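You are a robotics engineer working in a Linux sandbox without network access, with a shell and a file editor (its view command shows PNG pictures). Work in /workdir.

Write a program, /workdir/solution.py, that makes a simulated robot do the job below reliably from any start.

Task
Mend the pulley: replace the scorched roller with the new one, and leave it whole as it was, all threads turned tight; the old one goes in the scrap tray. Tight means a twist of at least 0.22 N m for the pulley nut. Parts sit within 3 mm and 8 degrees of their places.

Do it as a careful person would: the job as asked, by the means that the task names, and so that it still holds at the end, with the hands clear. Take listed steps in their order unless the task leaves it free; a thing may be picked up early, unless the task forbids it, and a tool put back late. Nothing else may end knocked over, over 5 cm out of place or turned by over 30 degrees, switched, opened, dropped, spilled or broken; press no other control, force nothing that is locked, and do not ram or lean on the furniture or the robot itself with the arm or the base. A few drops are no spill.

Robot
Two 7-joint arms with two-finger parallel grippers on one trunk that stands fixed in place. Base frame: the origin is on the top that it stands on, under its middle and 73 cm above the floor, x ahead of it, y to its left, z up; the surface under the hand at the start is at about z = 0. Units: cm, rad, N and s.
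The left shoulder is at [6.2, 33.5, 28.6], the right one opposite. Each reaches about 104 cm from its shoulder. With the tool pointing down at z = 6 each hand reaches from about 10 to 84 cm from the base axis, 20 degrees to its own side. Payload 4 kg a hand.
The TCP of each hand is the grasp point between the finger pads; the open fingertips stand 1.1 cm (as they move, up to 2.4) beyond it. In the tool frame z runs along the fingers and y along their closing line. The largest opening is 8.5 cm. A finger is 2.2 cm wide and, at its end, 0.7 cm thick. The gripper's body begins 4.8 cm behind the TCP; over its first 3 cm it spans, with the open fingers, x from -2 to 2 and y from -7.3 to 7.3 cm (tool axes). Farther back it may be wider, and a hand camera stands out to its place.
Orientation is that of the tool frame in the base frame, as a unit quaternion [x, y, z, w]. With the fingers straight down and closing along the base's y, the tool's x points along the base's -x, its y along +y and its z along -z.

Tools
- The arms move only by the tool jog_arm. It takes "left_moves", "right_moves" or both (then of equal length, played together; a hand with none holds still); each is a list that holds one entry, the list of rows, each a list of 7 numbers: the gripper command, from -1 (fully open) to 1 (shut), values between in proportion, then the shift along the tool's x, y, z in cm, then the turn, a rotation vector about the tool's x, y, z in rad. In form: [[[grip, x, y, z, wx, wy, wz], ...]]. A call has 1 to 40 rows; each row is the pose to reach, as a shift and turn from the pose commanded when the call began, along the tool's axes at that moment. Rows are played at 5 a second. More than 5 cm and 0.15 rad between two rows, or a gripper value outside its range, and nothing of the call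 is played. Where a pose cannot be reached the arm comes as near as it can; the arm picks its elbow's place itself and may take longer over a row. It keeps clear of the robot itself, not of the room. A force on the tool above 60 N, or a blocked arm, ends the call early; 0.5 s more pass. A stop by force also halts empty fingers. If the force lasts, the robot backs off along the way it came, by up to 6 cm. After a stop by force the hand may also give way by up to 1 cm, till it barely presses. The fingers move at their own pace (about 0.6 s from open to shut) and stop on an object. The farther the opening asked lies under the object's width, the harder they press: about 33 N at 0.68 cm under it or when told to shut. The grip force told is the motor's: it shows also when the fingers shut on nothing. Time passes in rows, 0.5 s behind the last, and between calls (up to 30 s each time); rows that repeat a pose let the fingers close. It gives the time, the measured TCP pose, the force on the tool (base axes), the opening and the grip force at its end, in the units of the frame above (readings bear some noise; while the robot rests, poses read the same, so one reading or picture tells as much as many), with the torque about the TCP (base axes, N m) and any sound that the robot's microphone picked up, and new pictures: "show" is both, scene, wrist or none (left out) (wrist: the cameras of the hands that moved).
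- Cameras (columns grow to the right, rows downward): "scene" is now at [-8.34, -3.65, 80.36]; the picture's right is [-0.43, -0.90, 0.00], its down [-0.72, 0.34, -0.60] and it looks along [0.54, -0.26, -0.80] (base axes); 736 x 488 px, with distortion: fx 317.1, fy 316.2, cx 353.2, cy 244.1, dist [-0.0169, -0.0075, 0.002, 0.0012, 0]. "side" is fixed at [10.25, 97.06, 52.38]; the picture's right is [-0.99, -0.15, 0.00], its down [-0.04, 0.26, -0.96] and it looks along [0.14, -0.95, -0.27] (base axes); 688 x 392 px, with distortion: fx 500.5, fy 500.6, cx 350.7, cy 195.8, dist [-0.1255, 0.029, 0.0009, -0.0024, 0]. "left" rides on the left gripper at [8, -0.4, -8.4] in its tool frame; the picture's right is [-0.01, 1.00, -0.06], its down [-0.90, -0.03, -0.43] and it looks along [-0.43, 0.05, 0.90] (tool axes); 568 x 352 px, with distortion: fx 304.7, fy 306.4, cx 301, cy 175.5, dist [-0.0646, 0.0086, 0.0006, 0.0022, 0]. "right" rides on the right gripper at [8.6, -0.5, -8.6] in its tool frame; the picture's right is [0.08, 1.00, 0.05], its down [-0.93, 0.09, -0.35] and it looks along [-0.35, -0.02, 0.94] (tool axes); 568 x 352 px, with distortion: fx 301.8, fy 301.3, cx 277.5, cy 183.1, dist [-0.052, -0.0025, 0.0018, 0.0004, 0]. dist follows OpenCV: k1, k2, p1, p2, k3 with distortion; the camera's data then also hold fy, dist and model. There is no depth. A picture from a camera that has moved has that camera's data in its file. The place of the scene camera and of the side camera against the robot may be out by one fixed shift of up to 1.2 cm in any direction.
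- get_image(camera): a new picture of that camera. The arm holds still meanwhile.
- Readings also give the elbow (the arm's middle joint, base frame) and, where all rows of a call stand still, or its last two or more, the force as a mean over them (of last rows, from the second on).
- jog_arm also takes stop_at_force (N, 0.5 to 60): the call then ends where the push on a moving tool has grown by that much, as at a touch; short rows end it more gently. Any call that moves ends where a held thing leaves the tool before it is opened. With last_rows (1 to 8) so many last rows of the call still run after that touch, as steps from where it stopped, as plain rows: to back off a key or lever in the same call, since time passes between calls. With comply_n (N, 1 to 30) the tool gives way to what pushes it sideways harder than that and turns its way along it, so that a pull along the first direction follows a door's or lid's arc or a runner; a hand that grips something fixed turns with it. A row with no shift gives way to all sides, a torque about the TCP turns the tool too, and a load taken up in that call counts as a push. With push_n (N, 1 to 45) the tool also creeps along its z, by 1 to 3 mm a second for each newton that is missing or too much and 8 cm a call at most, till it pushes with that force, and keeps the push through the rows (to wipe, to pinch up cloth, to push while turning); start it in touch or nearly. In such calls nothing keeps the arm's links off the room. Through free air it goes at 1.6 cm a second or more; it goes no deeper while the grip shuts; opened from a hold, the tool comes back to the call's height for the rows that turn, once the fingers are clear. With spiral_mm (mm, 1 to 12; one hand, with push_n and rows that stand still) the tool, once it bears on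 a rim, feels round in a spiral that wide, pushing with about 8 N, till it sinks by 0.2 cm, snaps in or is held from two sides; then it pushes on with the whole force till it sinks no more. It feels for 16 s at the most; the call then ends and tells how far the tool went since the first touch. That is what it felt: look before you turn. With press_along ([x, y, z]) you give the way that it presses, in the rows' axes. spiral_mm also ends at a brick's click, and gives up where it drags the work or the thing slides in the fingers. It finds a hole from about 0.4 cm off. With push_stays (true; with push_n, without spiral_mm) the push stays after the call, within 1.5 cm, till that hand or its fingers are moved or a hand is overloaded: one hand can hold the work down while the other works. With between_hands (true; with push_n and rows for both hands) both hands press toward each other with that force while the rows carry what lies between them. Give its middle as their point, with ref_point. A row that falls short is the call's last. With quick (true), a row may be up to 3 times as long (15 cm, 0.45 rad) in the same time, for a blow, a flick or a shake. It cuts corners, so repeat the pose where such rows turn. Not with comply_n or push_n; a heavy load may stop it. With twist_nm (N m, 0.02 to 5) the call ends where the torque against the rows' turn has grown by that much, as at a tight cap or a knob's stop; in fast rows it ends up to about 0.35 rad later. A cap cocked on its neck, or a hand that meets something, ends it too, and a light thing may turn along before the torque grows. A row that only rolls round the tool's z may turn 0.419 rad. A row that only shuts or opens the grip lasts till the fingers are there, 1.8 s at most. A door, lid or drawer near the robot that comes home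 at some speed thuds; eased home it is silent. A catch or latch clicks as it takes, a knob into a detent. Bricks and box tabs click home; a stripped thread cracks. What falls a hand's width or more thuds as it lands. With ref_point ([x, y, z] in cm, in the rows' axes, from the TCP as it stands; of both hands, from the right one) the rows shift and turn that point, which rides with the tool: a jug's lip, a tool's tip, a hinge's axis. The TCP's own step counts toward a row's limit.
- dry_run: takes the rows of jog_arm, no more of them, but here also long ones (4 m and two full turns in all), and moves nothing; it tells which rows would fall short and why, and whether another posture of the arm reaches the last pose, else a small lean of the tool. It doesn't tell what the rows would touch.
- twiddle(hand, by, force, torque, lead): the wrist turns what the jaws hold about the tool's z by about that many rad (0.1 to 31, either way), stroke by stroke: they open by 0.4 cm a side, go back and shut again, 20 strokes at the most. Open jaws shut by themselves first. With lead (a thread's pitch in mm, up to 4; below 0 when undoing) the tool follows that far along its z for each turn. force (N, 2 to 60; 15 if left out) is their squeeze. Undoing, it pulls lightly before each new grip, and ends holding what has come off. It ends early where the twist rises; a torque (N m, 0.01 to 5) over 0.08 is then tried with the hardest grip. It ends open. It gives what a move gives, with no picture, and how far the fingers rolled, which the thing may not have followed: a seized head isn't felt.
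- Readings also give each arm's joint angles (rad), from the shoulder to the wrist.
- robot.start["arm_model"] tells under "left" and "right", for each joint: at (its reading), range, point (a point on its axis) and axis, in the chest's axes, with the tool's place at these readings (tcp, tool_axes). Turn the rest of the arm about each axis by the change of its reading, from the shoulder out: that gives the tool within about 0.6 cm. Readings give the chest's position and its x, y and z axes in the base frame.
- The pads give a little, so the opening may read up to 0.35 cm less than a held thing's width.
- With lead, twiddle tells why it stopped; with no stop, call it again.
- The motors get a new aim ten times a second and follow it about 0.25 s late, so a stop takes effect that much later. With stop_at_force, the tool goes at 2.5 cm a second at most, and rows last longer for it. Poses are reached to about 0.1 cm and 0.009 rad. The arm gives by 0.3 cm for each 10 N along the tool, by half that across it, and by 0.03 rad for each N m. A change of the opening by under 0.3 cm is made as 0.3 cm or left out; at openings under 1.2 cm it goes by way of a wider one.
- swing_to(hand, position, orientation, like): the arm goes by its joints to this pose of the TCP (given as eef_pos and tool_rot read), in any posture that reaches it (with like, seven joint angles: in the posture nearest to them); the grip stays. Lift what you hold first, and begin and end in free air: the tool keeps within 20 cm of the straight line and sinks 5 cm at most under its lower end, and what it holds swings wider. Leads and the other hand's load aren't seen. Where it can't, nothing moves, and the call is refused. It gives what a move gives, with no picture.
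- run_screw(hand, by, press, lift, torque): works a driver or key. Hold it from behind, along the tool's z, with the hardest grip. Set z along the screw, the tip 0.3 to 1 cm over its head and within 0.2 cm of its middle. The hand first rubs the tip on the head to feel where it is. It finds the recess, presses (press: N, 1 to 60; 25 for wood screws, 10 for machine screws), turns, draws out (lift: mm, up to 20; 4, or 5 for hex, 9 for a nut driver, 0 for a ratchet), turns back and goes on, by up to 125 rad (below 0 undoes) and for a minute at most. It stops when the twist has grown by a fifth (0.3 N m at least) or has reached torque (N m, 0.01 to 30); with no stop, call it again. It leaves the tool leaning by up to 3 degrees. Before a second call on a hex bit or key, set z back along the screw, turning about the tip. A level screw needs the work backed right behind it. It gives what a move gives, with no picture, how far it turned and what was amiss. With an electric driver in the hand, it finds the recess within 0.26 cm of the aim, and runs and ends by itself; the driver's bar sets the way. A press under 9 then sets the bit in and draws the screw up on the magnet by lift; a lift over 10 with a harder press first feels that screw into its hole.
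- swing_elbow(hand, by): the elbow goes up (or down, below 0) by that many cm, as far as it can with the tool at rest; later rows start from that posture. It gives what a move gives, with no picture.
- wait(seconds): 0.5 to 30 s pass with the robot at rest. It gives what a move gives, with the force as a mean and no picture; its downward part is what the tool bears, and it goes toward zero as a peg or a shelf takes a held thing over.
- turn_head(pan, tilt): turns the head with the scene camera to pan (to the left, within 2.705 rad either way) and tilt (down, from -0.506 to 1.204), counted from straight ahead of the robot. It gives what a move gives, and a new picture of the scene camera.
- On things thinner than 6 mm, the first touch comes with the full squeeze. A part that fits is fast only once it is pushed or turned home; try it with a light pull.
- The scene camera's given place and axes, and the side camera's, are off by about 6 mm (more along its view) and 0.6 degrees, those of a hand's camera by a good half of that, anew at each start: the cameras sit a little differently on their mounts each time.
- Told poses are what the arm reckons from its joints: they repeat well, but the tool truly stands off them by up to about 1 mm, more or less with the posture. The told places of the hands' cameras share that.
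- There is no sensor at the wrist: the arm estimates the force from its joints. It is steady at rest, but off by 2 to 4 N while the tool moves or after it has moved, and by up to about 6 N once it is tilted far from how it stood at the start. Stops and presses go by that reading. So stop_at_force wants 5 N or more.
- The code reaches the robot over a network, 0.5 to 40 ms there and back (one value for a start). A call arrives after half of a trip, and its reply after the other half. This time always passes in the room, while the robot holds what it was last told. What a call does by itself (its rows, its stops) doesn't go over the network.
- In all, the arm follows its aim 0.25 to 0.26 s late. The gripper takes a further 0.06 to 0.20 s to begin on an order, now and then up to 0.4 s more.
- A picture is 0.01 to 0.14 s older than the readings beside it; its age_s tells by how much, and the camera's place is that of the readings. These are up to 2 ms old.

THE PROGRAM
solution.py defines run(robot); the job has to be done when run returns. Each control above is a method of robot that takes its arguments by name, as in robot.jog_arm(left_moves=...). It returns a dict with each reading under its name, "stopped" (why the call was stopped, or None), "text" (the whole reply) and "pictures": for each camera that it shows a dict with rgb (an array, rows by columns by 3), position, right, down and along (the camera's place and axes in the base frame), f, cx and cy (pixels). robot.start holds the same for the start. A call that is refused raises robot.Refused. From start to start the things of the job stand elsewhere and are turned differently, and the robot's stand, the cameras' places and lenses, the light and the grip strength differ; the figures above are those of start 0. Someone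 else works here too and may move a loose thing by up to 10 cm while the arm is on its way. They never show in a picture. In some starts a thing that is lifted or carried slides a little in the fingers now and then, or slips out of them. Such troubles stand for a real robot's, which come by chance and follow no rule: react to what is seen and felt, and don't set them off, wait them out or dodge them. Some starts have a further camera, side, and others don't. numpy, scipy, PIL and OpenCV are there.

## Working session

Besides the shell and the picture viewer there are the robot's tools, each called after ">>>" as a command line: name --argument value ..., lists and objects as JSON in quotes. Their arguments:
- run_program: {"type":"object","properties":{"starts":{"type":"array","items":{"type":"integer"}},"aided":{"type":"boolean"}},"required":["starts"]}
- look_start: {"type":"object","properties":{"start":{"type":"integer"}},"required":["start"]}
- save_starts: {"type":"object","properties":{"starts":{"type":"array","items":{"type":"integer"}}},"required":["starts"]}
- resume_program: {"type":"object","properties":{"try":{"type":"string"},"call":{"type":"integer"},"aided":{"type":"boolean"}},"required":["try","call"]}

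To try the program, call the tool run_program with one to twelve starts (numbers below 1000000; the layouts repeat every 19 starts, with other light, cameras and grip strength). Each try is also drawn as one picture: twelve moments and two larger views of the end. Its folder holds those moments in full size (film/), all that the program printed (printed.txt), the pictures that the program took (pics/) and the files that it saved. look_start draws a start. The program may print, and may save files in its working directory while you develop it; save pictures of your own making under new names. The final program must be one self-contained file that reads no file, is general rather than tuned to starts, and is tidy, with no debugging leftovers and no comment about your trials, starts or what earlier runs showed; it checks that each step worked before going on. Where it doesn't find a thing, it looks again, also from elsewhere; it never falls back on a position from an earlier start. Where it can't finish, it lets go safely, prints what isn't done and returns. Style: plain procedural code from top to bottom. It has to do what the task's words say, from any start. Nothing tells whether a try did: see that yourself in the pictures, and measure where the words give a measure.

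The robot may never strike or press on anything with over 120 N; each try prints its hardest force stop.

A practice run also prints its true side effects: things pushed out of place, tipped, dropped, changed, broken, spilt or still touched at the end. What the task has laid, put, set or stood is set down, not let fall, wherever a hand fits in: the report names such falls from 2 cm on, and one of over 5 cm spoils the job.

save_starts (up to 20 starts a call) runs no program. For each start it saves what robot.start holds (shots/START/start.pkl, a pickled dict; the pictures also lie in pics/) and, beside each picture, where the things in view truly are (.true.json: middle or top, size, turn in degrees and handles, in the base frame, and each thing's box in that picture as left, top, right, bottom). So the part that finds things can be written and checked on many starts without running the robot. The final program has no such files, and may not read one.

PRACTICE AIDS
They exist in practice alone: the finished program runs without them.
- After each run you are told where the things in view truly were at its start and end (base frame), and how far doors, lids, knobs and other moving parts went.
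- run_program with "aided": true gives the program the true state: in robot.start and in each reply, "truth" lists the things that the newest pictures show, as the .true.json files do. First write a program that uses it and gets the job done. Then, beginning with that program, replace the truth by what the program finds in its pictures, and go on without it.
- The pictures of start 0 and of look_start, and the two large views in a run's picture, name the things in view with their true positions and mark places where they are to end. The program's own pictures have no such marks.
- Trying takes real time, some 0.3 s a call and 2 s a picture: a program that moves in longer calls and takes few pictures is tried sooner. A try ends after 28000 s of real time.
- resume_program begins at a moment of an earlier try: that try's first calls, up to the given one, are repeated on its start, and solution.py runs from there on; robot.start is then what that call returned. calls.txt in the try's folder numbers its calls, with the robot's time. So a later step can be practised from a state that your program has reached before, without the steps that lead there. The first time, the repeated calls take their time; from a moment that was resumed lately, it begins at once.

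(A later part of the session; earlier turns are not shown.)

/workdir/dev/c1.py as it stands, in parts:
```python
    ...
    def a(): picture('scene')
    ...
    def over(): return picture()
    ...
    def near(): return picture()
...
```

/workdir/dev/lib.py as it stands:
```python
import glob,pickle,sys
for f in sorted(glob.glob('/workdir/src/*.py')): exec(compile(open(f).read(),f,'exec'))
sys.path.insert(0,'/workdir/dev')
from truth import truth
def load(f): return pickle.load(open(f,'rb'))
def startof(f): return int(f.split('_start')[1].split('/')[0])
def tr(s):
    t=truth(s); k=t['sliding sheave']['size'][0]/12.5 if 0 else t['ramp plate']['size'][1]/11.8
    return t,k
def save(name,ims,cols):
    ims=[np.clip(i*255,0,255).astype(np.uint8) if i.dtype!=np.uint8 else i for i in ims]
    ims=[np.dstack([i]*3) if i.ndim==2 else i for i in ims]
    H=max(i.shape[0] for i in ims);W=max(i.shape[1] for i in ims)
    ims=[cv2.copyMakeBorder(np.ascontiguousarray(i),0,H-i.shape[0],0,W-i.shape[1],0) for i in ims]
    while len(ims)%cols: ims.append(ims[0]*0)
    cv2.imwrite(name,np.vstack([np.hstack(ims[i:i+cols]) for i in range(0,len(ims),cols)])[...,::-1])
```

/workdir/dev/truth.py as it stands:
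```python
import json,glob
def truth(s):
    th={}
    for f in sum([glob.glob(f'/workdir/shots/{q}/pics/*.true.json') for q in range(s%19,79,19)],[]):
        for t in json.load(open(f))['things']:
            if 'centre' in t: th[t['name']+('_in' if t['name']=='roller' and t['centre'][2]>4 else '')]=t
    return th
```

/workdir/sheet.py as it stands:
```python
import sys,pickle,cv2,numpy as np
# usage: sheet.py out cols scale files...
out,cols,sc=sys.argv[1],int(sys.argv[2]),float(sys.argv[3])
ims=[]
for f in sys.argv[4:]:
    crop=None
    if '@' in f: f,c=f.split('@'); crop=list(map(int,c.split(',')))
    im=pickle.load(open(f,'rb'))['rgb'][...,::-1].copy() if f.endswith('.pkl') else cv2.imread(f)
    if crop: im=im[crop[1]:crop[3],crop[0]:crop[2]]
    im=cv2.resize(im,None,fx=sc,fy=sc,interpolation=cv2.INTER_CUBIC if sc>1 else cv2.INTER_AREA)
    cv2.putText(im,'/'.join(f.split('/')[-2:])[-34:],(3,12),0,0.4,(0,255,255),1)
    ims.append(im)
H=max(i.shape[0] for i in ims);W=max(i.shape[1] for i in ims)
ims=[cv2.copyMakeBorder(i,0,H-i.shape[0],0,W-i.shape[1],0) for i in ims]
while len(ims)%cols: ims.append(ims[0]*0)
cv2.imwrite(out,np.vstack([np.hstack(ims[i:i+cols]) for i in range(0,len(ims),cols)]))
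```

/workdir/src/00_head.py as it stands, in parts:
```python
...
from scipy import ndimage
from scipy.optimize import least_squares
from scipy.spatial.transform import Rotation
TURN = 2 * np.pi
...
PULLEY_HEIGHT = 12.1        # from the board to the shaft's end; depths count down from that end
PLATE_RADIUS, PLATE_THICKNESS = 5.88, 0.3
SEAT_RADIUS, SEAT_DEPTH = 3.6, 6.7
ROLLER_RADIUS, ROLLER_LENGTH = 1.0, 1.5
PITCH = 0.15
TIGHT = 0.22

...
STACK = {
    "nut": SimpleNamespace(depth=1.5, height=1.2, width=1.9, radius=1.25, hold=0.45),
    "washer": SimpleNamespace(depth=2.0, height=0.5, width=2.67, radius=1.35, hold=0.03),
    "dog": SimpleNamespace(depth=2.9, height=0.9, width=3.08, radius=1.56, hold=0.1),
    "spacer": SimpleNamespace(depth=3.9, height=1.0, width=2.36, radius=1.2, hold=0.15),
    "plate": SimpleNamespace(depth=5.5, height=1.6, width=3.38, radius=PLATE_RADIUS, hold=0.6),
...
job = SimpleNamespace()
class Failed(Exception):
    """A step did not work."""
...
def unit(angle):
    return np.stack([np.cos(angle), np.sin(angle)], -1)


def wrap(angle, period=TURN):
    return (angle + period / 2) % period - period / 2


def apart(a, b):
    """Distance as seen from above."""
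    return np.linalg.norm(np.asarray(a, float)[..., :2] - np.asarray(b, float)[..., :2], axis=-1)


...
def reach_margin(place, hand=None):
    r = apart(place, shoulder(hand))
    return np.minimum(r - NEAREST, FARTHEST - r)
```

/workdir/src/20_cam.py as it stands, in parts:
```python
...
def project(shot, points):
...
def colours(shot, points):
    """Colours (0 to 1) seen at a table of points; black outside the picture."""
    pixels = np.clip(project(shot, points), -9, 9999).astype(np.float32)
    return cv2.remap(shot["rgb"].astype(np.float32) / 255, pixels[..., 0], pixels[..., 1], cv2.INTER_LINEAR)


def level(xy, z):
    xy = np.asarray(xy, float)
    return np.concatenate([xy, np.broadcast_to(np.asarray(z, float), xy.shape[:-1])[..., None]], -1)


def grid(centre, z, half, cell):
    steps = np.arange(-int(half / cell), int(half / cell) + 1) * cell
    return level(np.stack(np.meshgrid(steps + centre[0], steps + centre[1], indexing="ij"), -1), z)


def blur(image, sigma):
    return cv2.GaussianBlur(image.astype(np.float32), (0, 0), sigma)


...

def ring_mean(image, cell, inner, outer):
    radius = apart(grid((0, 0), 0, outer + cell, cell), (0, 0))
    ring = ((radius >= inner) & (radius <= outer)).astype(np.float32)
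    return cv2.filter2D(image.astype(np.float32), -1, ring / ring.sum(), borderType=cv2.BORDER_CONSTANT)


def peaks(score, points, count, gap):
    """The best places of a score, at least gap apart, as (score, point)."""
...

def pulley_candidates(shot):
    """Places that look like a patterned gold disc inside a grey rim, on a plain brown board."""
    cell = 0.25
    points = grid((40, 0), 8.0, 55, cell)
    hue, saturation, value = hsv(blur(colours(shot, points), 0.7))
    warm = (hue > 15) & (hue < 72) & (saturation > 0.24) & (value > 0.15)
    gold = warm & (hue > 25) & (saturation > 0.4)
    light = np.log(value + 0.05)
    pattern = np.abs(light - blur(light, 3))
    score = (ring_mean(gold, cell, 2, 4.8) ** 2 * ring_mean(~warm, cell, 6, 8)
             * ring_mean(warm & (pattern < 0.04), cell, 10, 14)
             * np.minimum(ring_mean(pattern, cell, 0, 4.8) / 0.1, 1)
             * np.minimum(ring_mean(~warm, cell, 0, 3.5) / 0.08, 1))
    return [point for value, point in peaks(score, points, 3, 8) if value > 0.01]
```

View /workdir/v/a.png

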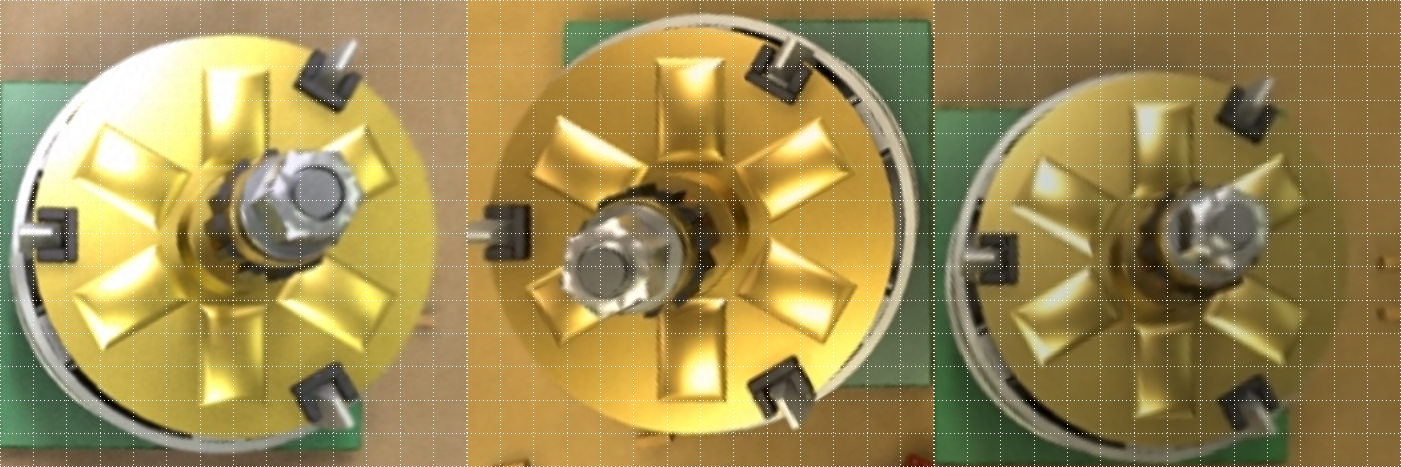

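```bash
cd /workdir && cat > src/30_find.py <<'E'
def notch_marks(spin, size):
    """Where the plate's three dark notch liners lie, from its middle."""
    return size * NOTCH_RADIUS * unit(spin + NOTCH_ANGLES)


def fit_plate(shot, near, z, reach, sizes):
    """The plate with its face at height z, by its notch liners: (contrast, [x, y, spin, size])."""
    cell = 0.15
    points = grid(near, z, reach + 8, cell)
    light = np.log(colours(shot, points).max(-1) + 0.05)
    dark = ring_mean(light, cell, 1.0, 1.5) - ring_mean(light, cell, 0, 0.75)
    rim, count = int(8 / cell), len(points) - 2 * int(8 / cell)
    guesses = []
    for size in sizes:
        for spin in np.arange(0, TURN / 3, 0.04):
            corners = rim + np.rint(notch_marks(spin, size) / cell).astype(int)
            three = np.array([dark[i:i + count, j:j + count] for i, j in corners])
            score = three.min(0) + 0.5 * three.mean(0)
            i, j = np.unravel_index(score.argmax(), score.shape)
            guesses.append((score[i, j], *points[rim + i, rim + j, :2], spin, size))

    outline = [(4.6, t, -1, 0) for t in np.linspace(-0.6, 0.6, 7)]
    outline = np.array(outline + [(r, 0.8 * s, 0, s) for r in np.linspace(4.8, 5.6, 5) for s in (-1, 1)])
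    offsets = np.array([-0.24, -0.14, -0.06, 0.06, 0.14, 0.24])
    samples = (outline[:, :2] + offsets[:, None, None] * outline[:, 2:]) @ [1, 1j]

    def contrast(fit):
        spots = fit[0] + 1j * fit[1] + fit[3] * np.exp(1j * (fit[2] + NOTCH_ANGLES))[:, None] * samples.ravel()
        seen = colours(shot, level(np.stack([spots.real, spots.imag], -1), z)).max(-1).reshape(3, 2, 3, -1)
        inside, outside = seen[:, 0].mean(1), seen[:, 1].mean(1)
        return ((outside - inside) / (seen.max((1, 2)) + 0.02)).mean(1)

    fit = polish(lambda fit: contrast(fit).mean(), max(guesses)[1:], [0.15, 0.15, 0.03, 0.025])
    return float(contrast(fit).min()), fit


def fit_pulley(views, top=None):
    """Place, height, turn and size of the pulley, and the error of the camera's mount, from several views."""
    spin = views[0][1][2]
    pixels = [project(shot, level(fit[:2] + notch_marks(spin + wrap(fit[2] - spin, TURN / 3), fit[3]), z))
              for shot, fit, z in views]

    def errors(p):
        marks = level(p[:2] + notch_marks(p[3], p[4]), p[2] - NOTCH_DEPTH * p[4])
        seen = [(project(dict(view[0], fix=p[5:]), marks) - at).ravel() / 0.5 for view, at in zip(views, pixels)]
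        height = (p[2] - PULLEY_HEIGHT * p[4] - 1) / 1.5 if top is None else (p[2] - top) / 0.03
        return np.r_[np.concatenate(seen), height, p[5:8] / 0.35, p[8:] / 0.006]

    result = least_squares(errors, np.r_[views[-1][1][:2], PULLEY_HEIGHT + 1, spin, 1.0, np.zeros(6)])
    if np.abs(result.fun).max() > 8:
        raise Failed("the views of the pulley do not agree")
    job.centre, (job.top, job.spin, job.scale), job.arm.camera_fix = result.x[:2], result.x[2:5], result.x[5:]


E
python - <<'E'
import re
p='/workdir/src/00_head.py'; s=open(p).read()
s=s.replace("PLATE_RADIUS, PLATE_THICKNESS = 5.88, 0.3\n","PLATE_RADIUS = 5.88\nNOTCH_RADIUS, NOTCH_DEPTH, NOTCH_ANGLES = 5.2, 5.05, np.radians([30, 150, 270])\n")
s=s.replace("import least_squares","import least_squares, minimize")
open(p,'w').write(s)
p='/workdir/src/20_cam.py'; s=open(p).read()
s=s.replace('''def pulley_candidates''','''def polish(score, guess, steps):
    """The nearby values with the highest score."""
    simplex = np.asarray(guess, float) + np.vstack([np.zeros(len(steps)), np.diag(steps)])
    options = {"initial_simplex": simplex, "xatol": 0.002, "fatol": 1e-4, "maxfev": 400}
    return minimize(lambda values: -score(values), simplex[0], method="Nelder-Mead", options=options).x


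# ---------------------------------------------------------------- finding things in a picture

def pulley_candidates''')
s=s.replace('''    return cv2.remap(shot["rgb"].astype(np.float32) / 255, pixels[..., 0], pixels[..., 1], cv2.INTER_LINEAR)''','''    return cv2.remap(shot["rgb"], pixels[..., 0], pixels[..., 1], cv2.INTER_LINEAR).astype(np.float32) / 255''')
open(p,'w').write(s)
E
sed -i "s|t=truth(s); k=.*|t=truth(s); k=(t['sliding sheave']['size'][0]+t['sliding sheave']['size'][2])/26.1|" dev/lib.py
cat > dev/t1.py <<'E'
exec(open('dev/lib.py').read())
import time
job.arm=SimpleNamespace()
for d in sorted(glob.glob('runs/01[34]_start*')):
    t,k=tr(startof(d+'/')); c=np.array(t['sliding sheave']['centre']); top=c[2]+6.05*k
    fs=sorted(glob.glob(d+'/p*over.pkl')+glob.glob(d+'/p*near.pkl')); S=[load(f) for f in fs]
    t0=time.time(); near=pulley_candidates(S[0])[0]; views=[]; sc=[]
    for s in S:
        q,fit=fit_plate(s,near,8.0,2.5,np.arange(0.85,1.17,0.03)); views.append((s,fit,8.0)); sc.append(q)
    out=[]
    for T in (None,top):
        fit_pulley(views,T); out.append(np.r_[job.centre-c[:2],job.top-top,np.degrees(wrap(job.spin-np.radians(t['ramp plate']['yaw']),TURN/3)),job.scale/k].round(3))
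    print(d[-7:],np.round(sc,2),out[0].round(2),out[1],job.arm.camera_fix[:3].round(2),'%.1f'%(time.time()-t0))
E
python dev/t1.py
```

```text
start13 [0.49 0.5  0.53] [-0.03  0.02  0.06 -0.42  1.01] [-2.700e-02  1.500e-02  1.000e-03 -4.110e-01  1.012e+00] [ 0.14 -0.07  0.1 ] 0.2
_start2 [0.44 0.45 0.53] [-0.01 -0.02 -0.04 -0.07  0.99] [-0.008 -0.021 -0.001 -0.077  0.994] [ 0.17  0.01 -0.23] 0.2
_start4 [0.44 0.49 0.49] [-0.06 -0.06 -0.16  0.39  0.97] [-0.058 -0.062 -0.002  0.364  0.965] [ 0.56  0.24 -0.37] 0.2
_start8 [0.5  0.5  0.54] [-0.    0.08  0.18  0.31  1.01] [-0.006  0.082  0.002  0.322  1.014] [ 0.2  -0.32  0.21] 0.2Traceback (most recent call last):
  File "/workdir/dev/t1.py", line 12, in <module>
    fit_pulley(views,T); out.append(np.r_[job.centre-c[:2],job.top-top,np.degrees(wrap(job.spin-np.radians(t['ramp plate']['yaw']),TURN/3)),job.scale/k].round(3))
    ~~~~~~~~~~^^^^^^^^^
  File "/workdir/src/30_find.py", line 51, in fit_pulley
    raise Failed("the views of the pulley do not agree")
Failed: the views of the pulley do not agree
```

```bash
cd /workdir && cat > dev/t1.py <<'E'
exec(open('dev/lib.py').read())
import time
job.arm=SimpleNamespace()
np.set_printoptions(suppress=True,linewidth=200)
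for d in sorted(glob.glob('runs/01[34]_start*')):
    t,k=tr(startof(d+'/')); c=np.array(t['sliding sheave']['centre']); top=c[2]+6.05*k
    fs=sorted(glob.glob(d+'/p*over.pkl')+glob.glob(d+'/p*near.pkl')); S=[load(f) for f in fs]
    near=pulley_candidates(S[0])[0]; views=[]; sc=[]
    for s in S:
        q,fit=fit_plate(s,near,8.0,2.5,np.arange(0.8,1.2,0.03)); views.append((s,fit,8.0)); sc.append(q)
    out=[]
    try:
      for T in (None,top):
        fit_pulley(views,T); out.append(np.r_[job.centre-c[:2],job.top-top,np.degrees(wrap(job.spin-np.radians(t['ramp plate']['yaw']),TURN/3)),job.scale/k].round(3))
      print(d[-7:],np.round(sc,2),out[0].round(2),out[1],job.arm.camera_fix[:3].round(2))
    except Failed: print(d,'FAILED',np.round(sc,2),near-c,[v[1].round(2) for v in views])
E
python dev/t1.py
```

```text
start13 [0.49 0.5  0.53] [-0.03  0.01  0.04 -0.47  1.01] [-0.029  0.012  0.    -0.465  1.011] [ 0.15 -0.06  0.1 ]
_start2 [0.45 0.45 0.53] [-0.01 -0.02 -0.05 -0.04  1.  ] [-0.009 -0.02  -0.001 -0.04   0.996] [ 0.18  0.01 -0.26]
_start4 [0.44 0.49 0.49] [-0.06 -0.06 -0.18  0.39  0.97] [-0.058 -0.065 -0.002  0.364  0.964] [ 0.58  0.25 -0.37]
_start8 [0.5  0.5  0.54] [-0.    0.08  0.18  0.31  1.01] [-0.005  0.082  0.002  0.325  1.015] [ 0.21 -0.33  0.19]
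runs/014_start20 FAILED [0.13 0.15 0.1 ] [8.1 2.5 2.2] [array([42.53, 24.05,  0.43,  1.13]), array([39.04, 21.38,  2.02,  0.95]), array([43.74, 24.09,  0.73,  1.09])]
start22 [0.45 0.46 0.49] [ 0.1   0.07 -0.33  0.17  1.  ] [ 0.098  0.068 -0.004  0.15   0.989] [ 0.22 -0.13 -0.44]
start24 [0.42 0.47 0.52] [-0.05  0.02 -0.1   0.06  1.01] [-0.053  0.024 -0.001  0.052  1.008] [ 0.15  0.2  -0.12]
start25 [0.45 0.47 0.52] [-0.01  0.04  0.36  0.1   1.02] [-0.009  0.044  0.005  0.117  1.02 ] [-0.08 -0.03  0.39]
start26 [0.45 0.45 0.47] [ 0.02  0.03 -0.21 -0.37  1.  ] [ 0.024  0.032 -0.003 -0.36   1.002] [ 0.11  0.26 -0.12]
start28 [0.42 0.46 0.51] [-0.02 -0.07 -0.25  0.1   1.01] [-0.02  -0.068 -0.003  0.074  1.011] [ 0.12  0.05 -0.17]
start29 [0.42 0.46 0.47] [ 0.07  0.04 -0.34  0.3   1.  ] [ 0.07   0.036 -0.005  0.312  0.997] [ 0.2   0.32 -0.47]
start30 [0.45 0.5  0.5 ] [ 0.02  0.02 -0.37 -0.59  1.  ] [ 0.026  0.02  -0.005 -0.603  0.997] [ 0.08  0.02 -0.51]
```

```bash
cd /workdir && cut -c1-140 runs/014_start20/trace.txt | grep -v TRUE; python sheet.py v/a.png 3 0.7 shots/20/pics/000_scene.png runs/014_start20/p*over.pkl $(ls runs/014_start20/p*near.pkl | head -1)
```

```text
1 4.4 r rest_arm [33.11 -53.59 38.04] -85.9 F -0.9 1.5 -0.6 T -0.03 w 8.51 0 q-0.0  
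2 12.9 l go_aloft [37.55 25.79 31.83] 70.7 F 0.2 1.4 0.4 T 0.18 w 8.51 0 q-0.2  
3 15.0 l go_aloft [36.11 21.65 33.15] 9.9 F 0.1 -0.3 1.2 T 0.17 w 8.51 0 q-0.1  
4 PIC p004_over.pkl
5 PIC p005_a.pkl
6 17.0 l jog [41.00 22.57 18.03] 52.2 F 0.0 -1.0 0.8 T -0.13 w 8.51 0 q-0.1  
7 PIC p007_near.pkl
8 20.0 l roll [41.09 22.53 18.00] -127.7 F -0.4 -0.3 1.5 T 0.09 w 8.51 0 q-0.9  
9 PIC p009_near.pkl
10 PIC p010_.pkl
11 24.5 l jog [32.87 1.67 15.13] 86.1 F 1.6 -1.0 -0.9 T 0.13 w 8.51 0 q-0.8  
12 PIC p012_roller.pkl
13 25.9 l jog [33.35 -1.90 6.52] 86.2 F -0.7 -0.5 1.7 T -0.09 w 8.51 0 q-0.8  
14 PIC p014_roller.pkl
```

View /workdir/v/a.png

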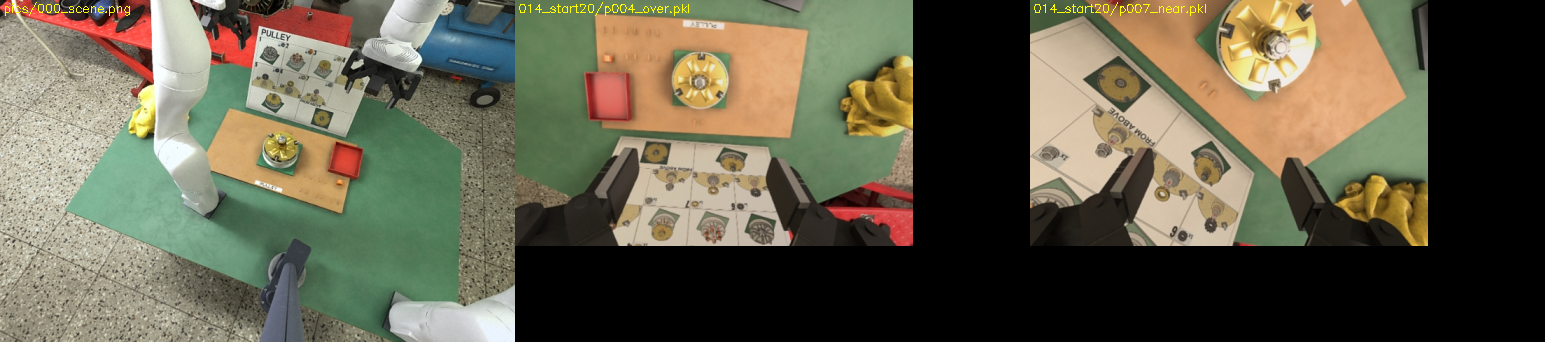

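```bash
cd /workdir && cat >> src/30_find.py <<'E'
def tint(image):
    """Colour without brightness: red against green, and blue against green."""
    light = np.log(np.asarray(image) + 0.04)
    return light[..., ::2] - light[..., 1:2]


def opened(mask, size):
    disc = cv2.getStructuringElement(cv2.MORPH_ELLIPSE, (size, size))
    return cv2.morphologyEx(mask.astype(np.uint8), cv2.MORPH_OPEN, disc) > 0


def regions(mask, smallest):
    labels, _ = ndimage.label(mask)
    sizes = np.bincount(labels.ravel())[1:]
    return [labels == 1 + index for index in np.argsort(-sizes) if sizes[index] >= smallest]


def hull(mask):
    corners = cv2.convexHull(cv2.findNonZero(mask.astype(np.uint8)))
    return cv2.fillConvexPoly(np.zeros(mask.shape, np.uint8), corners, 1) > 0


def room(mask):
    """For each cell of the bench map, how far it is to the nearest one outside the mask."""
    return ndimage.distance_transform_edt(np.pad(mask, 1))[1:-1, 1:-1] * MAP_CELL


def on_map(layer, places):
    index = np.rint((np.asarray(places)[..., :2] - job.bench.points[0, 0, :2]) / MAP_CELL).astype(int)
    index = np.clip(index, 0, len(layer) - 1)
    return layer[index[..., 0], index[..., 1]]


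def board_colour(shot):
    ring = job.centre + np.arange(10.5, 13, 0.5)[:, None, None] * unit(np.arange(0, TURN, 0.05))
    seen = colours(shot, level(ring, job.board)).reshape(-1, 3)
    return np.median(seen[seen.max(1) > 0.15], axis=0)


def fit_tray(shot):
    """The corners of the red tray's rim, or None."""
    points = grid(job.centre, job.board + TRAY_HEIGHT, 45, MAP_CELL)
    image = blur(colours(shot, points), 0.7)
    red, blue = np.moveaxis(tint(image) - tint(job.arm.board_colour), -1, 0)
    found = []
    for region in regions(opened((red + 0.5 * np.minimum(blue, 0.2) > 0.62) & (image[..., 0] > 0.15), 2), 400):
        body = opened(ndimage.binary_fill_holes(region), 13)
        if body.any():
            box = cv2.minAreaRect(points[body][:, :2].astype(np.float32))
            misfit = np.abs(np.sort(box[1]) - TRAY_SIZE).max()
            if misfit < 2.2 and body.sum() * MAP_CELL ** 2 > 0.85 * np.prod(box[1]):
                found.append((misfit + apart(box[0], job.centre) / 10, cv2.boxPoints(box).astype(float)))
    return min(found, key=lambda entry: entry[0])[1] if found else None


def in_tray(points):
    """How far inside the tray's rim the points lie."""
    middle, sides = job.tray.mean(0), np.diff(job.tray[:3], axis=0)
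    lengths = np.linalg.norm(sides, axis=1)
    return (lengths / 2 - np.abs((np.asarray(points)[..., :2] - middle) @ sides.T) / lengths).min(-1)


def map_bench(shot):
    """From a view from above: where board and table are bare, and how far off other things stand."""
    points = grid(job.centre, job.board, 48, MAP_CELL)
    image = blur(colours(shot, points), 0.7)
    light = np.log(image.max(-1) + 0.04)

    def like(colour, tolerance):
        alike = np.linalg.norm(tint(blur(image, 1)) - tint(colour), axis=-1) < tolerance
        return opened(alike & (np.abs(light - np.log(colour.max() + 0.04)) < 0.6), 5)

    brown = regions(like(job.arm.board_colour, 0.11), 400)
    around = np.abs(apart(points, job.centre) - 11) < 1
    board = hull(np.any([region for region in brown if (region & around).any()] + [apart(points, job.centre) < 9], 0))
    beside = (np.abs(room(~board) - 3) < 1.5) & (image.max(-1) > 0.15)
    table = like(np.median(image[beside], axis=0), 0.16) & ~board
    rough = np.abs(light - cv2.medianBlur(light, 5)) + np.abs(light - blur(light, 3)) > 0.075
    bare = ((room(board) > 0.5) & np.any(brown, 0) | (room(~board) > 1.5) & table) & ~rough
    low = (room(~board) < 1.5) | table | (in_tray(points) > -2.5)
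    job.bench = SimpleNamespace(points=points, board=board, bare=room(bare), clear=room(~opened(~low, 5)))


def choose_parking():
    """A bare place within reach for each part, on the board if there is room."""
    bench = job.bench
    away = apart(bench.points, job.centre)
    general = np.minimum.reduce([reach_margin(bench.points) - 1, bench.clear - 8, away - 12.5,
                                 -in_tray(bench.points) - 5, bench.points[..., 0] - 14])
    job.parking = {}
    for name in ("plate", "nut", "washer", "dog", "spacer"):
        radius = STACK[name].radius * job.scale
        margin = np.minimum(general, bench.bare - max(radius + 0.5, 2.5))
        for other, place in job.parking.items():
            margin = np.minimum(margin, apart(bench.points, place) - radius - STACK[other].radius * job.scale - 3)
        (_, place), = peaks(np.minimum(margin, 0.7) + 0.4 * bench.board - 0.01 * away, bench.points, 1, 1)
        if on_map(margin, place) < -0.5:
            raise Failed(f"there is no room to lay the {name} down")
        job.parking[name] = place[:2]


E
python - <<'E'
p='/workdir/src/00_head.py'; s=open(p).read()
s=s.replace("PITCH = 0.15\n","TRAY_SIZE, TRAY_HEIGHT = (9.7, 11.6), 2.3\nMAP_CELL = 0.25\nPITCH = 0.15\n")
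open(p,'w').write(s)
p='/workdir/src/30_find.py'; s=open(p).read()
s=s.replace("    cell = 0.15\n    points = grid(near, z, reach + 8","    cell = 0.2\n    points = grid(near, z, reach + 8")
open(p,'w').write(s)
E
cat >> dev/lib.py <<'E'
np.set_printoptions(suppress=True,linewidth=200)
job.arm=SimpleNamespace(name='left')
def shoulder(hand=None): return np.array([6.2,33.5 if (hand or job.arm.name)=='left' else -33.5])
E
cat > dev/t2.py <<'E'
exec(open('dev/lib.py').read())
ims=[]
for f in sorted(sum([glob.glob(a) for a in sys.argv[1:]],[])):
    t,k=tr(startof(f)); c=np.array(t['sliding sheave']['centre']); top=c[2]+6.05*k
    s=load(f); q,fit=fit_plate(s,c+[4,4,0],8.0,16,np.arange(0.85,1.17,0.03))
    job.centre=fit[:2]; job.board=c[2]-6.05*k; job.scale=k; job.arm.board_colour=board_colour(s)
    job.tray=fit_tray(s)
    if job.tray is None: print(f,'NO TRAY'); continue
    map_bench(s); choose_parking()
    print(f[5:18],round(q,2),(fit[:2]-c[:2]).round(1),'tray',(job.tray.mean(0)-t['scrap tray']['centre'][:2]).round(1),np.linalg.norm(np.diff(job.tray[:3],axis=0),axis=1).round(1))
    b=job.bench; im=colours(s,b.points); im[b.bare<=0]*=0.55; im[b.clear<=0,2]=0.8
    for n,p in job.parking.items(): im[np.abs(apart(b.points,p)-STACK[n].radius*k)<0.2]=1
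    ims.append(im[::-1,::-1][70:-80,20:-50])
save('v/a.png',ims,4)
E
python dev/t2.py 'runs/01[34]*/p*over.pkl'; python - <<'E'
exec(open('dev/lib.py').read())
bad=0
for s in range(79):
    S=load(f'shots/{s}/start.pkl')['pictures']['scene']; c=truth(s)['sliding sheave']['centre']
    C=pulley_candidates(S)
    if not C or apart(C[0],c)>5: print(s,[apart(x,c).round(1) for x in C])
E
```

```text
runs/013_start13/p003_over.pkl NO TRAY
013_start2/p0 0.44 [-0.2 -0.2] tray [-0.2  0.3] [11.3  9.3]
013_start4/p0 0.44 [-0.6 -0.5] tray [-0.5  0.4] [11.5  9.2]
11 [np.float64(5.7), np.float64(37.9), np.float64(2.4)]
21 [np.float64(5.1), np.float64(24.3), np.float64(13.9)]
27 [np.float64(40.6), np.float64(2.8), np.float64(15.8)]
37 [np.float64(15.2), np.float64(2.0), np.float64(39.5)]
53 [np.float64(5.7), np.float64(4.9), np.float64(39.1)]
66 [np.float64(13.6), np.float64(35.9), np.float64(3.5)]Traceback (most recent call last):
  File "/workdir/dev/t2.py", line 9, in <module>
    map_bench(s); choose_parking()
                  ~~~~~~~~~~~~~~^^
  File "/workdir/src/30_find.py", line 152, in choose_parking
    raise Failed(f"there is no room to lay the {name} down")
Failed: there is no room to lay the spacer down
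```

View /workdir/v/a.png

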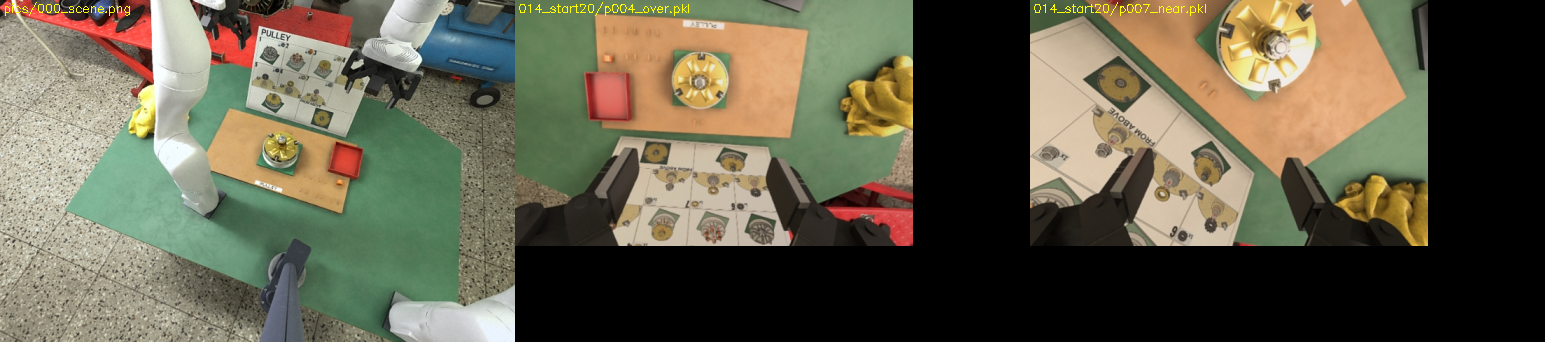

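```bash
cd /workdir && cat > dev/t2.py <<'E'
exec(open('dev/lib.py').read())
ims=[]
for f in sorted(sum([glob.glob(a) for a in sys.argv[1:]],[])):
    t,k=tr(startof(f)); c=np.array(t['sliding sheave']['centre']); top=c[2]+6.05*k
    s=load(f); q,fit=fit_plate(s,c+[4,4,0],8.0,16,np.arange(0.85,1.17,0.03))
    job.centre=fit[:2]; job.board=c[2]-6.05*k; job.scale=k; job.arm.board_colour=board_colour(s)
    job.tray=fit_tray(s)
    if job.tray is None: print(f,'NO TRAY'); job.tray=np.array(t['scrap tray']['centre'][:2])+5*np.array([[1,1],[1,-1],[-1,-1],[-1,1]])
    map_bench(s)
    try: choose_parking()
    except Failed as e: print(e)
    print(f[5:18],round(q,2),(fit[:2]-c[:2]).round(1),'tray',(job.tray.mean(0)-t['scrap tray']['centre'][:2]).round(1),np.linalg.norm(np.diff(job.tray[:3],axis=0),axis=1).round(1))
    b=job.bench; im=colours(s,b.points); im[b.bare<=0]*=0.55; im[b.clear<=0,2]=0.8
    for n,p in job.parking.items(): im[np.abs(apart(b.points,p)-STACK[n].radius*k)<0.2]=1
    ims.append(im[::-1,::-1][70:-80,20:-50])
save('v/a.png',ims,4)
E
python dev/t2.py 'runs/01[34]*/p*over.pkl'
```

```text
runs/013_start13/p003_over.pkl NO TRAY
013_start13/p 0.49 [ 0.1 -0.2] tray [0. 0.] [10. 10.]
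013_start2/p0 0.44 [-0.2 -0.2] tray [-0.2  0.3] [11.3  9.3]
013_start4/p0 0.44 [-0.6 -0.5] tray [-0.5  0.4] [11.5  9.2]
there is no room to lay the spacer down
013_start8/p0 0.5 [ 0.4 -0.1] tray [ 0.4 -0.1] [10.4 12. ]
runs/014_start20/p004_over.pkl NO TRAY
014_start20/p 0.18 [17.2 17.3] tray [0. 0.] [10. 10.]
014_start22/p 0.2 [-11.4  -0. ] tray [0.5 0.4] [11.5 10. ]
014_start24/p 0.42 [-0.4 -0.2] tray [-0.3  0.2] [11.6  9.2]
runs/014_start25/p003_over.pkl NO TRAY
014_start25/p 0.45 [-0.2 -0.1] tray [0. 0.] [10. 10.]
014_start26/p 0.45 [-0.2 -0. ] tray [-0.1  0.5] [11.5 10. ]
014_start28/p 0.42 [ 0.1 -0.3] tray [ 0.7 -0. ] [ 9.  11.8]
there is no room to lay the dog down
014_start29/p 0.42 [-0.2 -0.2] tray [-0.2  0.6] [ 9.8 11.5]
there is no room to lay the nut down
014_start30/p 0.2 [-10.6   1.2] tray [0.4 0.5] [12.5  9.2]
```

View /workdir/v/a.png

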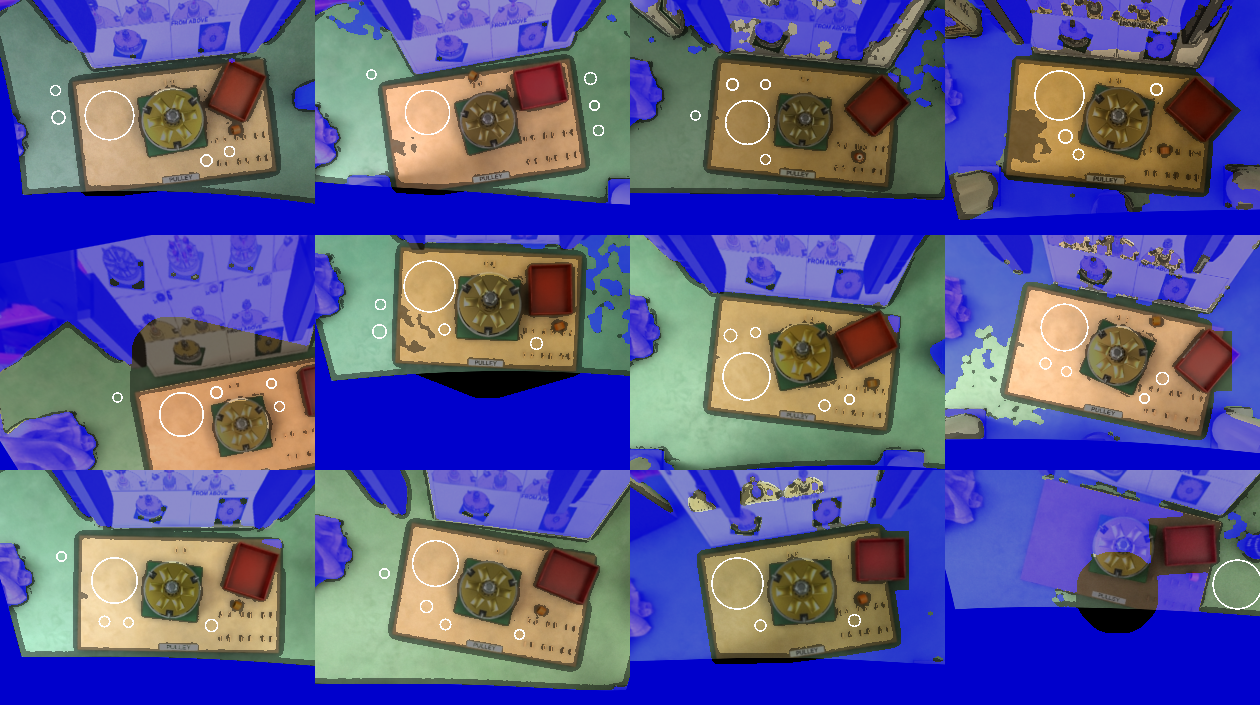

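```bash
cd /workdir && cat > dev/sub.py <<'E'
def sub(p,a,b):
    p='/workdir/src/'+p; s=open(p).read(); assert s.count(a)==1,(s.count(a),a); open(p,'w').write(s.replace(a,b))
def subdef(p,name,b):
    import re
    p='/workdir/src/'+p; s=open(p).read(); m=re.search(r'^def '+name+r'\(.*?(?=^\n\n(?:def |# ---)|\Z)',s,re.S|re.M); assert m,name
    tail=s[m.end():] or '\n\n'
    open(p,'w').write(s[:m.start()]+(b.strip('\n')+'\n'+tail if b else tail[2:]))
E
python - <<'E'
exec(open('/workdir/dev/sub.py').read())
F='30_find.py'
sub(F,'''    light = np.log(colours(shot, points).max(-1) + 0.05)
    dark = ring_mean(light, cell, 1.0, 1.5) - ring_mean(light, cell, 0, 0.75)
''','''    light = blur(colours(shot, points).max(-1), 1) + 0.05
    dark = ring_mean(np.minimum(1 - light / cv2.morphologyEx(light, cv2.MORPH_CLOSE, disc(13)), 0.6), cell, 0, 0.7)
''')
sub(F,'''    fit = polish(lambda fit: contrast(fit).mean(), max(guesses)[1:], [0.15, 0.15, 0.03, 0.025])
''','''    guess = max((guess[1:] for guess in sorted(guesses)[-60:]), key=lambda fit: contrast(fit).mean())
    fit = polish(lambda fit: contrast(fit).mean(), guess, [0.15, 0.15, 0.03, 0.025])
''')
subdef(F,'opened','''
def opened(mask, size):
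    return cv2.morphologyEx(mask.astype(np.uint8), cv2.MORPH_OPEN, disc(size)) > 0
''')
sub('20_cam.py','def ring_mean','''def disc(size):
    return cv2.getStructuringElement(cv2.MORPH_ELLIPSE, (size, size))


def ring_mean''')
subdef(F,'map_bench','''
def map_bench(shot):
    """From a view from above: where board and table are bare, and how far off other things stand."""
    points = grid(job.centre, job.board, 48, MAP_CELL)
    image = blur(colours(shot, points), 0.7)
    light = np.log(image + 0.08)
    slope = np.hypot(*np.gradient(light, axis=(0, 1)))
    smooth = (slope.max(-1) < 0.045) & (slope.mean(-1) < 0.03) & (image.max(-1) > 0.1)
    patches = [(region, tint(np.median(image[region], axis=0))) for region in regions(opened(smooth, 7), 150)]

    def patches_like(shade, touching):
        chosen = [region for region, own in patches if np.linalg.norm(own - shade) < 0.17 and (region & touching).any()]
        return np.any(chosen, axis=0) & (np.linalg.norm(tint(image) - shade, axis=-1) < 0.35)

    away = apart(points, job.centre)
    brown = patches_like(tint(job.arm.board_colour), (away > 10) & (away < 16))
    board = hull(brown | (away < 7))
    beside = np.abs(room(~board) - 3) < 1
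    green = next((own for region, own in patches if (region & beside).any()), np.full(2, np.inf))
    table = patches_like(green, beside)
    low = (room(~board) < 2) | table | (in_tray(points) > -2.5)
    job.bench = SimpleNamespace(points=points, board=room(~board) < 0.6, bare=room(brown | table),
                                clear=room(~opened(~low, 5)))
''')
E
python dev/t2.py 'runs/01[34]*/p*over.pkl'; python - <<'E'
exec(open('/workdir/dev/lib.py').read())
for f in sorted(glob.glob('runs/01[34]*/p*over.pkl')):
    t,k=tr(startof(f)); c=np.array(t['sliding sheave']['centre']); s=load(f); job.centre=c[:2]; job.board=c[2]-6.05*k; b=board_colour(s)
    im=colours(s,grid(t['scrap tray']['centre'],job.board+2,3.2,0.25)); d=(tint(im)-tint(b)).reshape(-1,2)
    r=[x for x in s['truth'] if x['name']=='roller' and x['centre'][2]<4][0]
    im=colours(s,grid(r['centre'],r['centre'][2],1.3,0.1)).reshape(-1,3); e=tint(im)-tint(b); m=np.argsort(-e[:,0])[:200]
    print(f[9:16],b.round(2),np.percentile(d[:,0],[3,50,97]).round(2),np.percentile(d[:,1],[3,50,97]).round(2),'roller',np.median(e[m],0).round(2),e[:,0].max().round(2),np.median(im[m],0).round(2))
E
```

```text
runs/013_start13/p003_over.pkl NO TRAY
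013_start13/p 0.49 [ 0.1 -0.2] tray [0. 0.] [10. 10.]
013_start2/p0 0.45 [-0.2 -0.2] tray [-0.2  0.3] [11.3  9.3]
013_start4/p0 0.44 [-0.6 -0.5] tray [-0.5  0.5] [11.5  9.2]
013_start8/p0 0.5 [ 0.4 -0.1] tray [ 0.4 -0.1] [10.4 12. ]
runs/014_start20/p004_over.pkl NO TRAY
014_start20/p 0.18 [17.2 17.3] tray [0. 0.] [10. 10.]
014_start22/p 0.45 [ 0.6 -0.3] tray [0.5 0.3] [11.5  9.8]
014_start24/p 0.42 [-0.4 -0.2] tray [-0.3  0.2] [11.6  9.2]
runs/014_start25/p003_over.pkl NO TRAY
014_start25/p 0.46 [-0.2 -0.1] tray [0. 0.] [10. 10.]
014_start26/p 0.45 [-0.2 -0. ] tray [-0.1  0.5] [11.6 10.1]
014_start28/p 0.42 [ 0.1 -0.3] tray [ 0.7 -0. ] [ 8.9 11.8]
014_start29/p 0.42 [-0.2 -0.2] tray [-0.2  0.6] [ 9.8 11.5]
014_start30/p 0.45 [ 0.3 -0.2] tray [0.4 0.5] [12.3  9.1]
start13 [0.72 0.6  0.45] [0.49 0.59 0.67] [-0.07 -0.03  0.02] roller [ 0.4  -0.51] 0.5 [0.89 0.47 0.19]
start2/ [0.76 0.56 0.41] [0.68 0.81 0.94] [0.38 0.44 0.46] roller [ 0.17 -0.44] 0.38 [0.9  0.56 0.24]
start4/ [0.54 0.43 0.23] [0.58 0.77 0.85] [-0.01  0.05  0.14] roller [ 0.29 -0.15] 0.62 [0.57 0.3  0.13]
start8/ [0.64 0.49 0.24] [0.75 0.96 1.08] [-0.28 -0.08  0.1 ] roller [ 0.33 -0.39] 0.48 [0.85 0.45 0.12]
start20 [0.83 0.6  0.4 ] [0.28 0.35 0.63] [0.25 0.26 0.29] roller [ 0.16 -0.13] 0.37 [0.83 0.48 0.28]
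start22 [0.72 0.59 0.36] [0.76 0.9  0.97] [-0.08 -0.01  0.08] roller [ 0.45 -0.72] 0.55 [0.94 0.45 0.11]
start24 [0.74 0.62 0.38] [0.76 0.86 0.92] [-0.22 -0.16 -0.06] roller [ 0.23 -0.54] 0.31 [0.83 0.52 0.16]
start25 [0.84 0.66 0.47] [0.38 0.44 0.55] [0.16 0.17 0.18] roller [ 0.25 -0.83] 0.38 [0.93 0.53 0.15]
start26 [0.83 0.73 0.52] [0.73 0.83 0.93] [0.06 0.09 0.11] roller [ 0.28 -0.84] 0.37 [0.84 0.53 0.14]
start28 [0.8  0.65 0.45] [0.52 0.65 0.74] [0.2  0.22 0.24] roller [ 0.3  -0.61] 0.38 [0.92 0.53 0.19]
start29 [0.58 0.53 0.33] [0.72 0.84 0.92] [0.39 0.43 0.46] roller [ 0.54 -0.8 ] 0.63 [0.82 0.4  0.09]
start30 [0.62 0.51 0.38] [0.53 0.74 0.87] [0.3  0.37 0.42] roller [ 0.48 -0.57] 0.64 [0.8  0.38 0.15]
```

View /workdir/v/a.png

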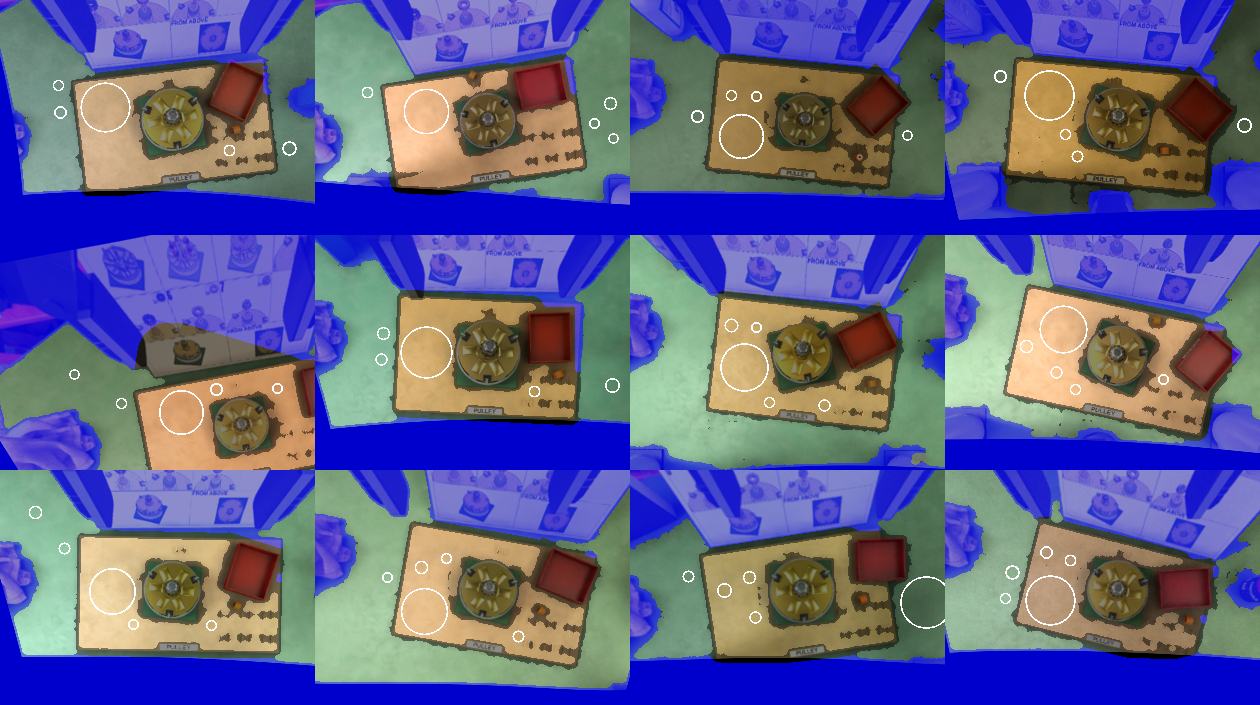

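```bash
cd /workdir && python - <<'E'
exec(open('/workdir/dev/sub.py').read())
subdef('30_find.py','fit_tray','''
def fit_tray(shot):
    """The corners of the red tray's rim, or None."""
    points = grid(job.centre, job.board + TRAY_HEIGHT, 45, MAP_CELL)
    image = blur(colours(shot, points), 0.7)
    redness = (tint(image) - tint(job.arm.board_colour)) @ [1, 0.4]
    redness[(image[..., 0] < 0.15) | (image[..., 0] < 1.4 * image[..., 1:].max(-1))] = 0
    found = []
    for limit in (0.25, 0.35, 0.5, 0.65):
        for region in regions(redness > limit, 300):
            body = opened(ndimage.binary_fill_holes(region), 13)
            if body.any():
                box = cv2.minAreaRect(points[body][:, :2].astype(np.float32))
                misfit = np.abs(np.sort(box[1]) - TRAY_SIZE).max()
                gaps = 1 - body.sum() * MAP_CELL ** 2 / np.prod(box[1])
                if misfit < 2.2 and gaps < 0.15:
                    found.append((misfit + 10 * gaps + apart(box[0], job.centre) / 10, cv2.boxPoints(box)))
    return min(found, key=lambda entry: entry[0])[1].astype(float) if found else None
''')
exec(open('/workdir/dev/lib.py').read())
f=glob.glob('runs/014_start20/p*over.pkl')[0]; s=load(f); t,k=tr(20); c=np.array(t['sliding sheave']['centre'])
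for lo in (0.85,0.76): print(c,k,fit_plate(s,c,8.0,16,np.arange(lo,1.17,0.03)), fit_plate(s,c,8.0,2,np.arange(lo,1.17,0.03)))
save('v/a.png',[colours(s,grid(c,8,9,0.05))],1)
E
```

```text
[32.9 20.   5.8] 0.9233716475095786 (0.11537499725818634, array([43.1210178 , 19.70557267,  0.9449263 ,  1.07149617])) (0.4050285518169403, array([32.82266104, 20.01284335,  0.71689816,  0.89161209]))
[32.9 20.   5.8] 0.9233716475095786 (0.11537499725818634, array([43.1210178 , 19.70557267,  0.9449263 ,  1.07149617])) (0.4050285518169403, array([32.82266104, 20.01284335,  0.71689816,  0.89161209]))
```

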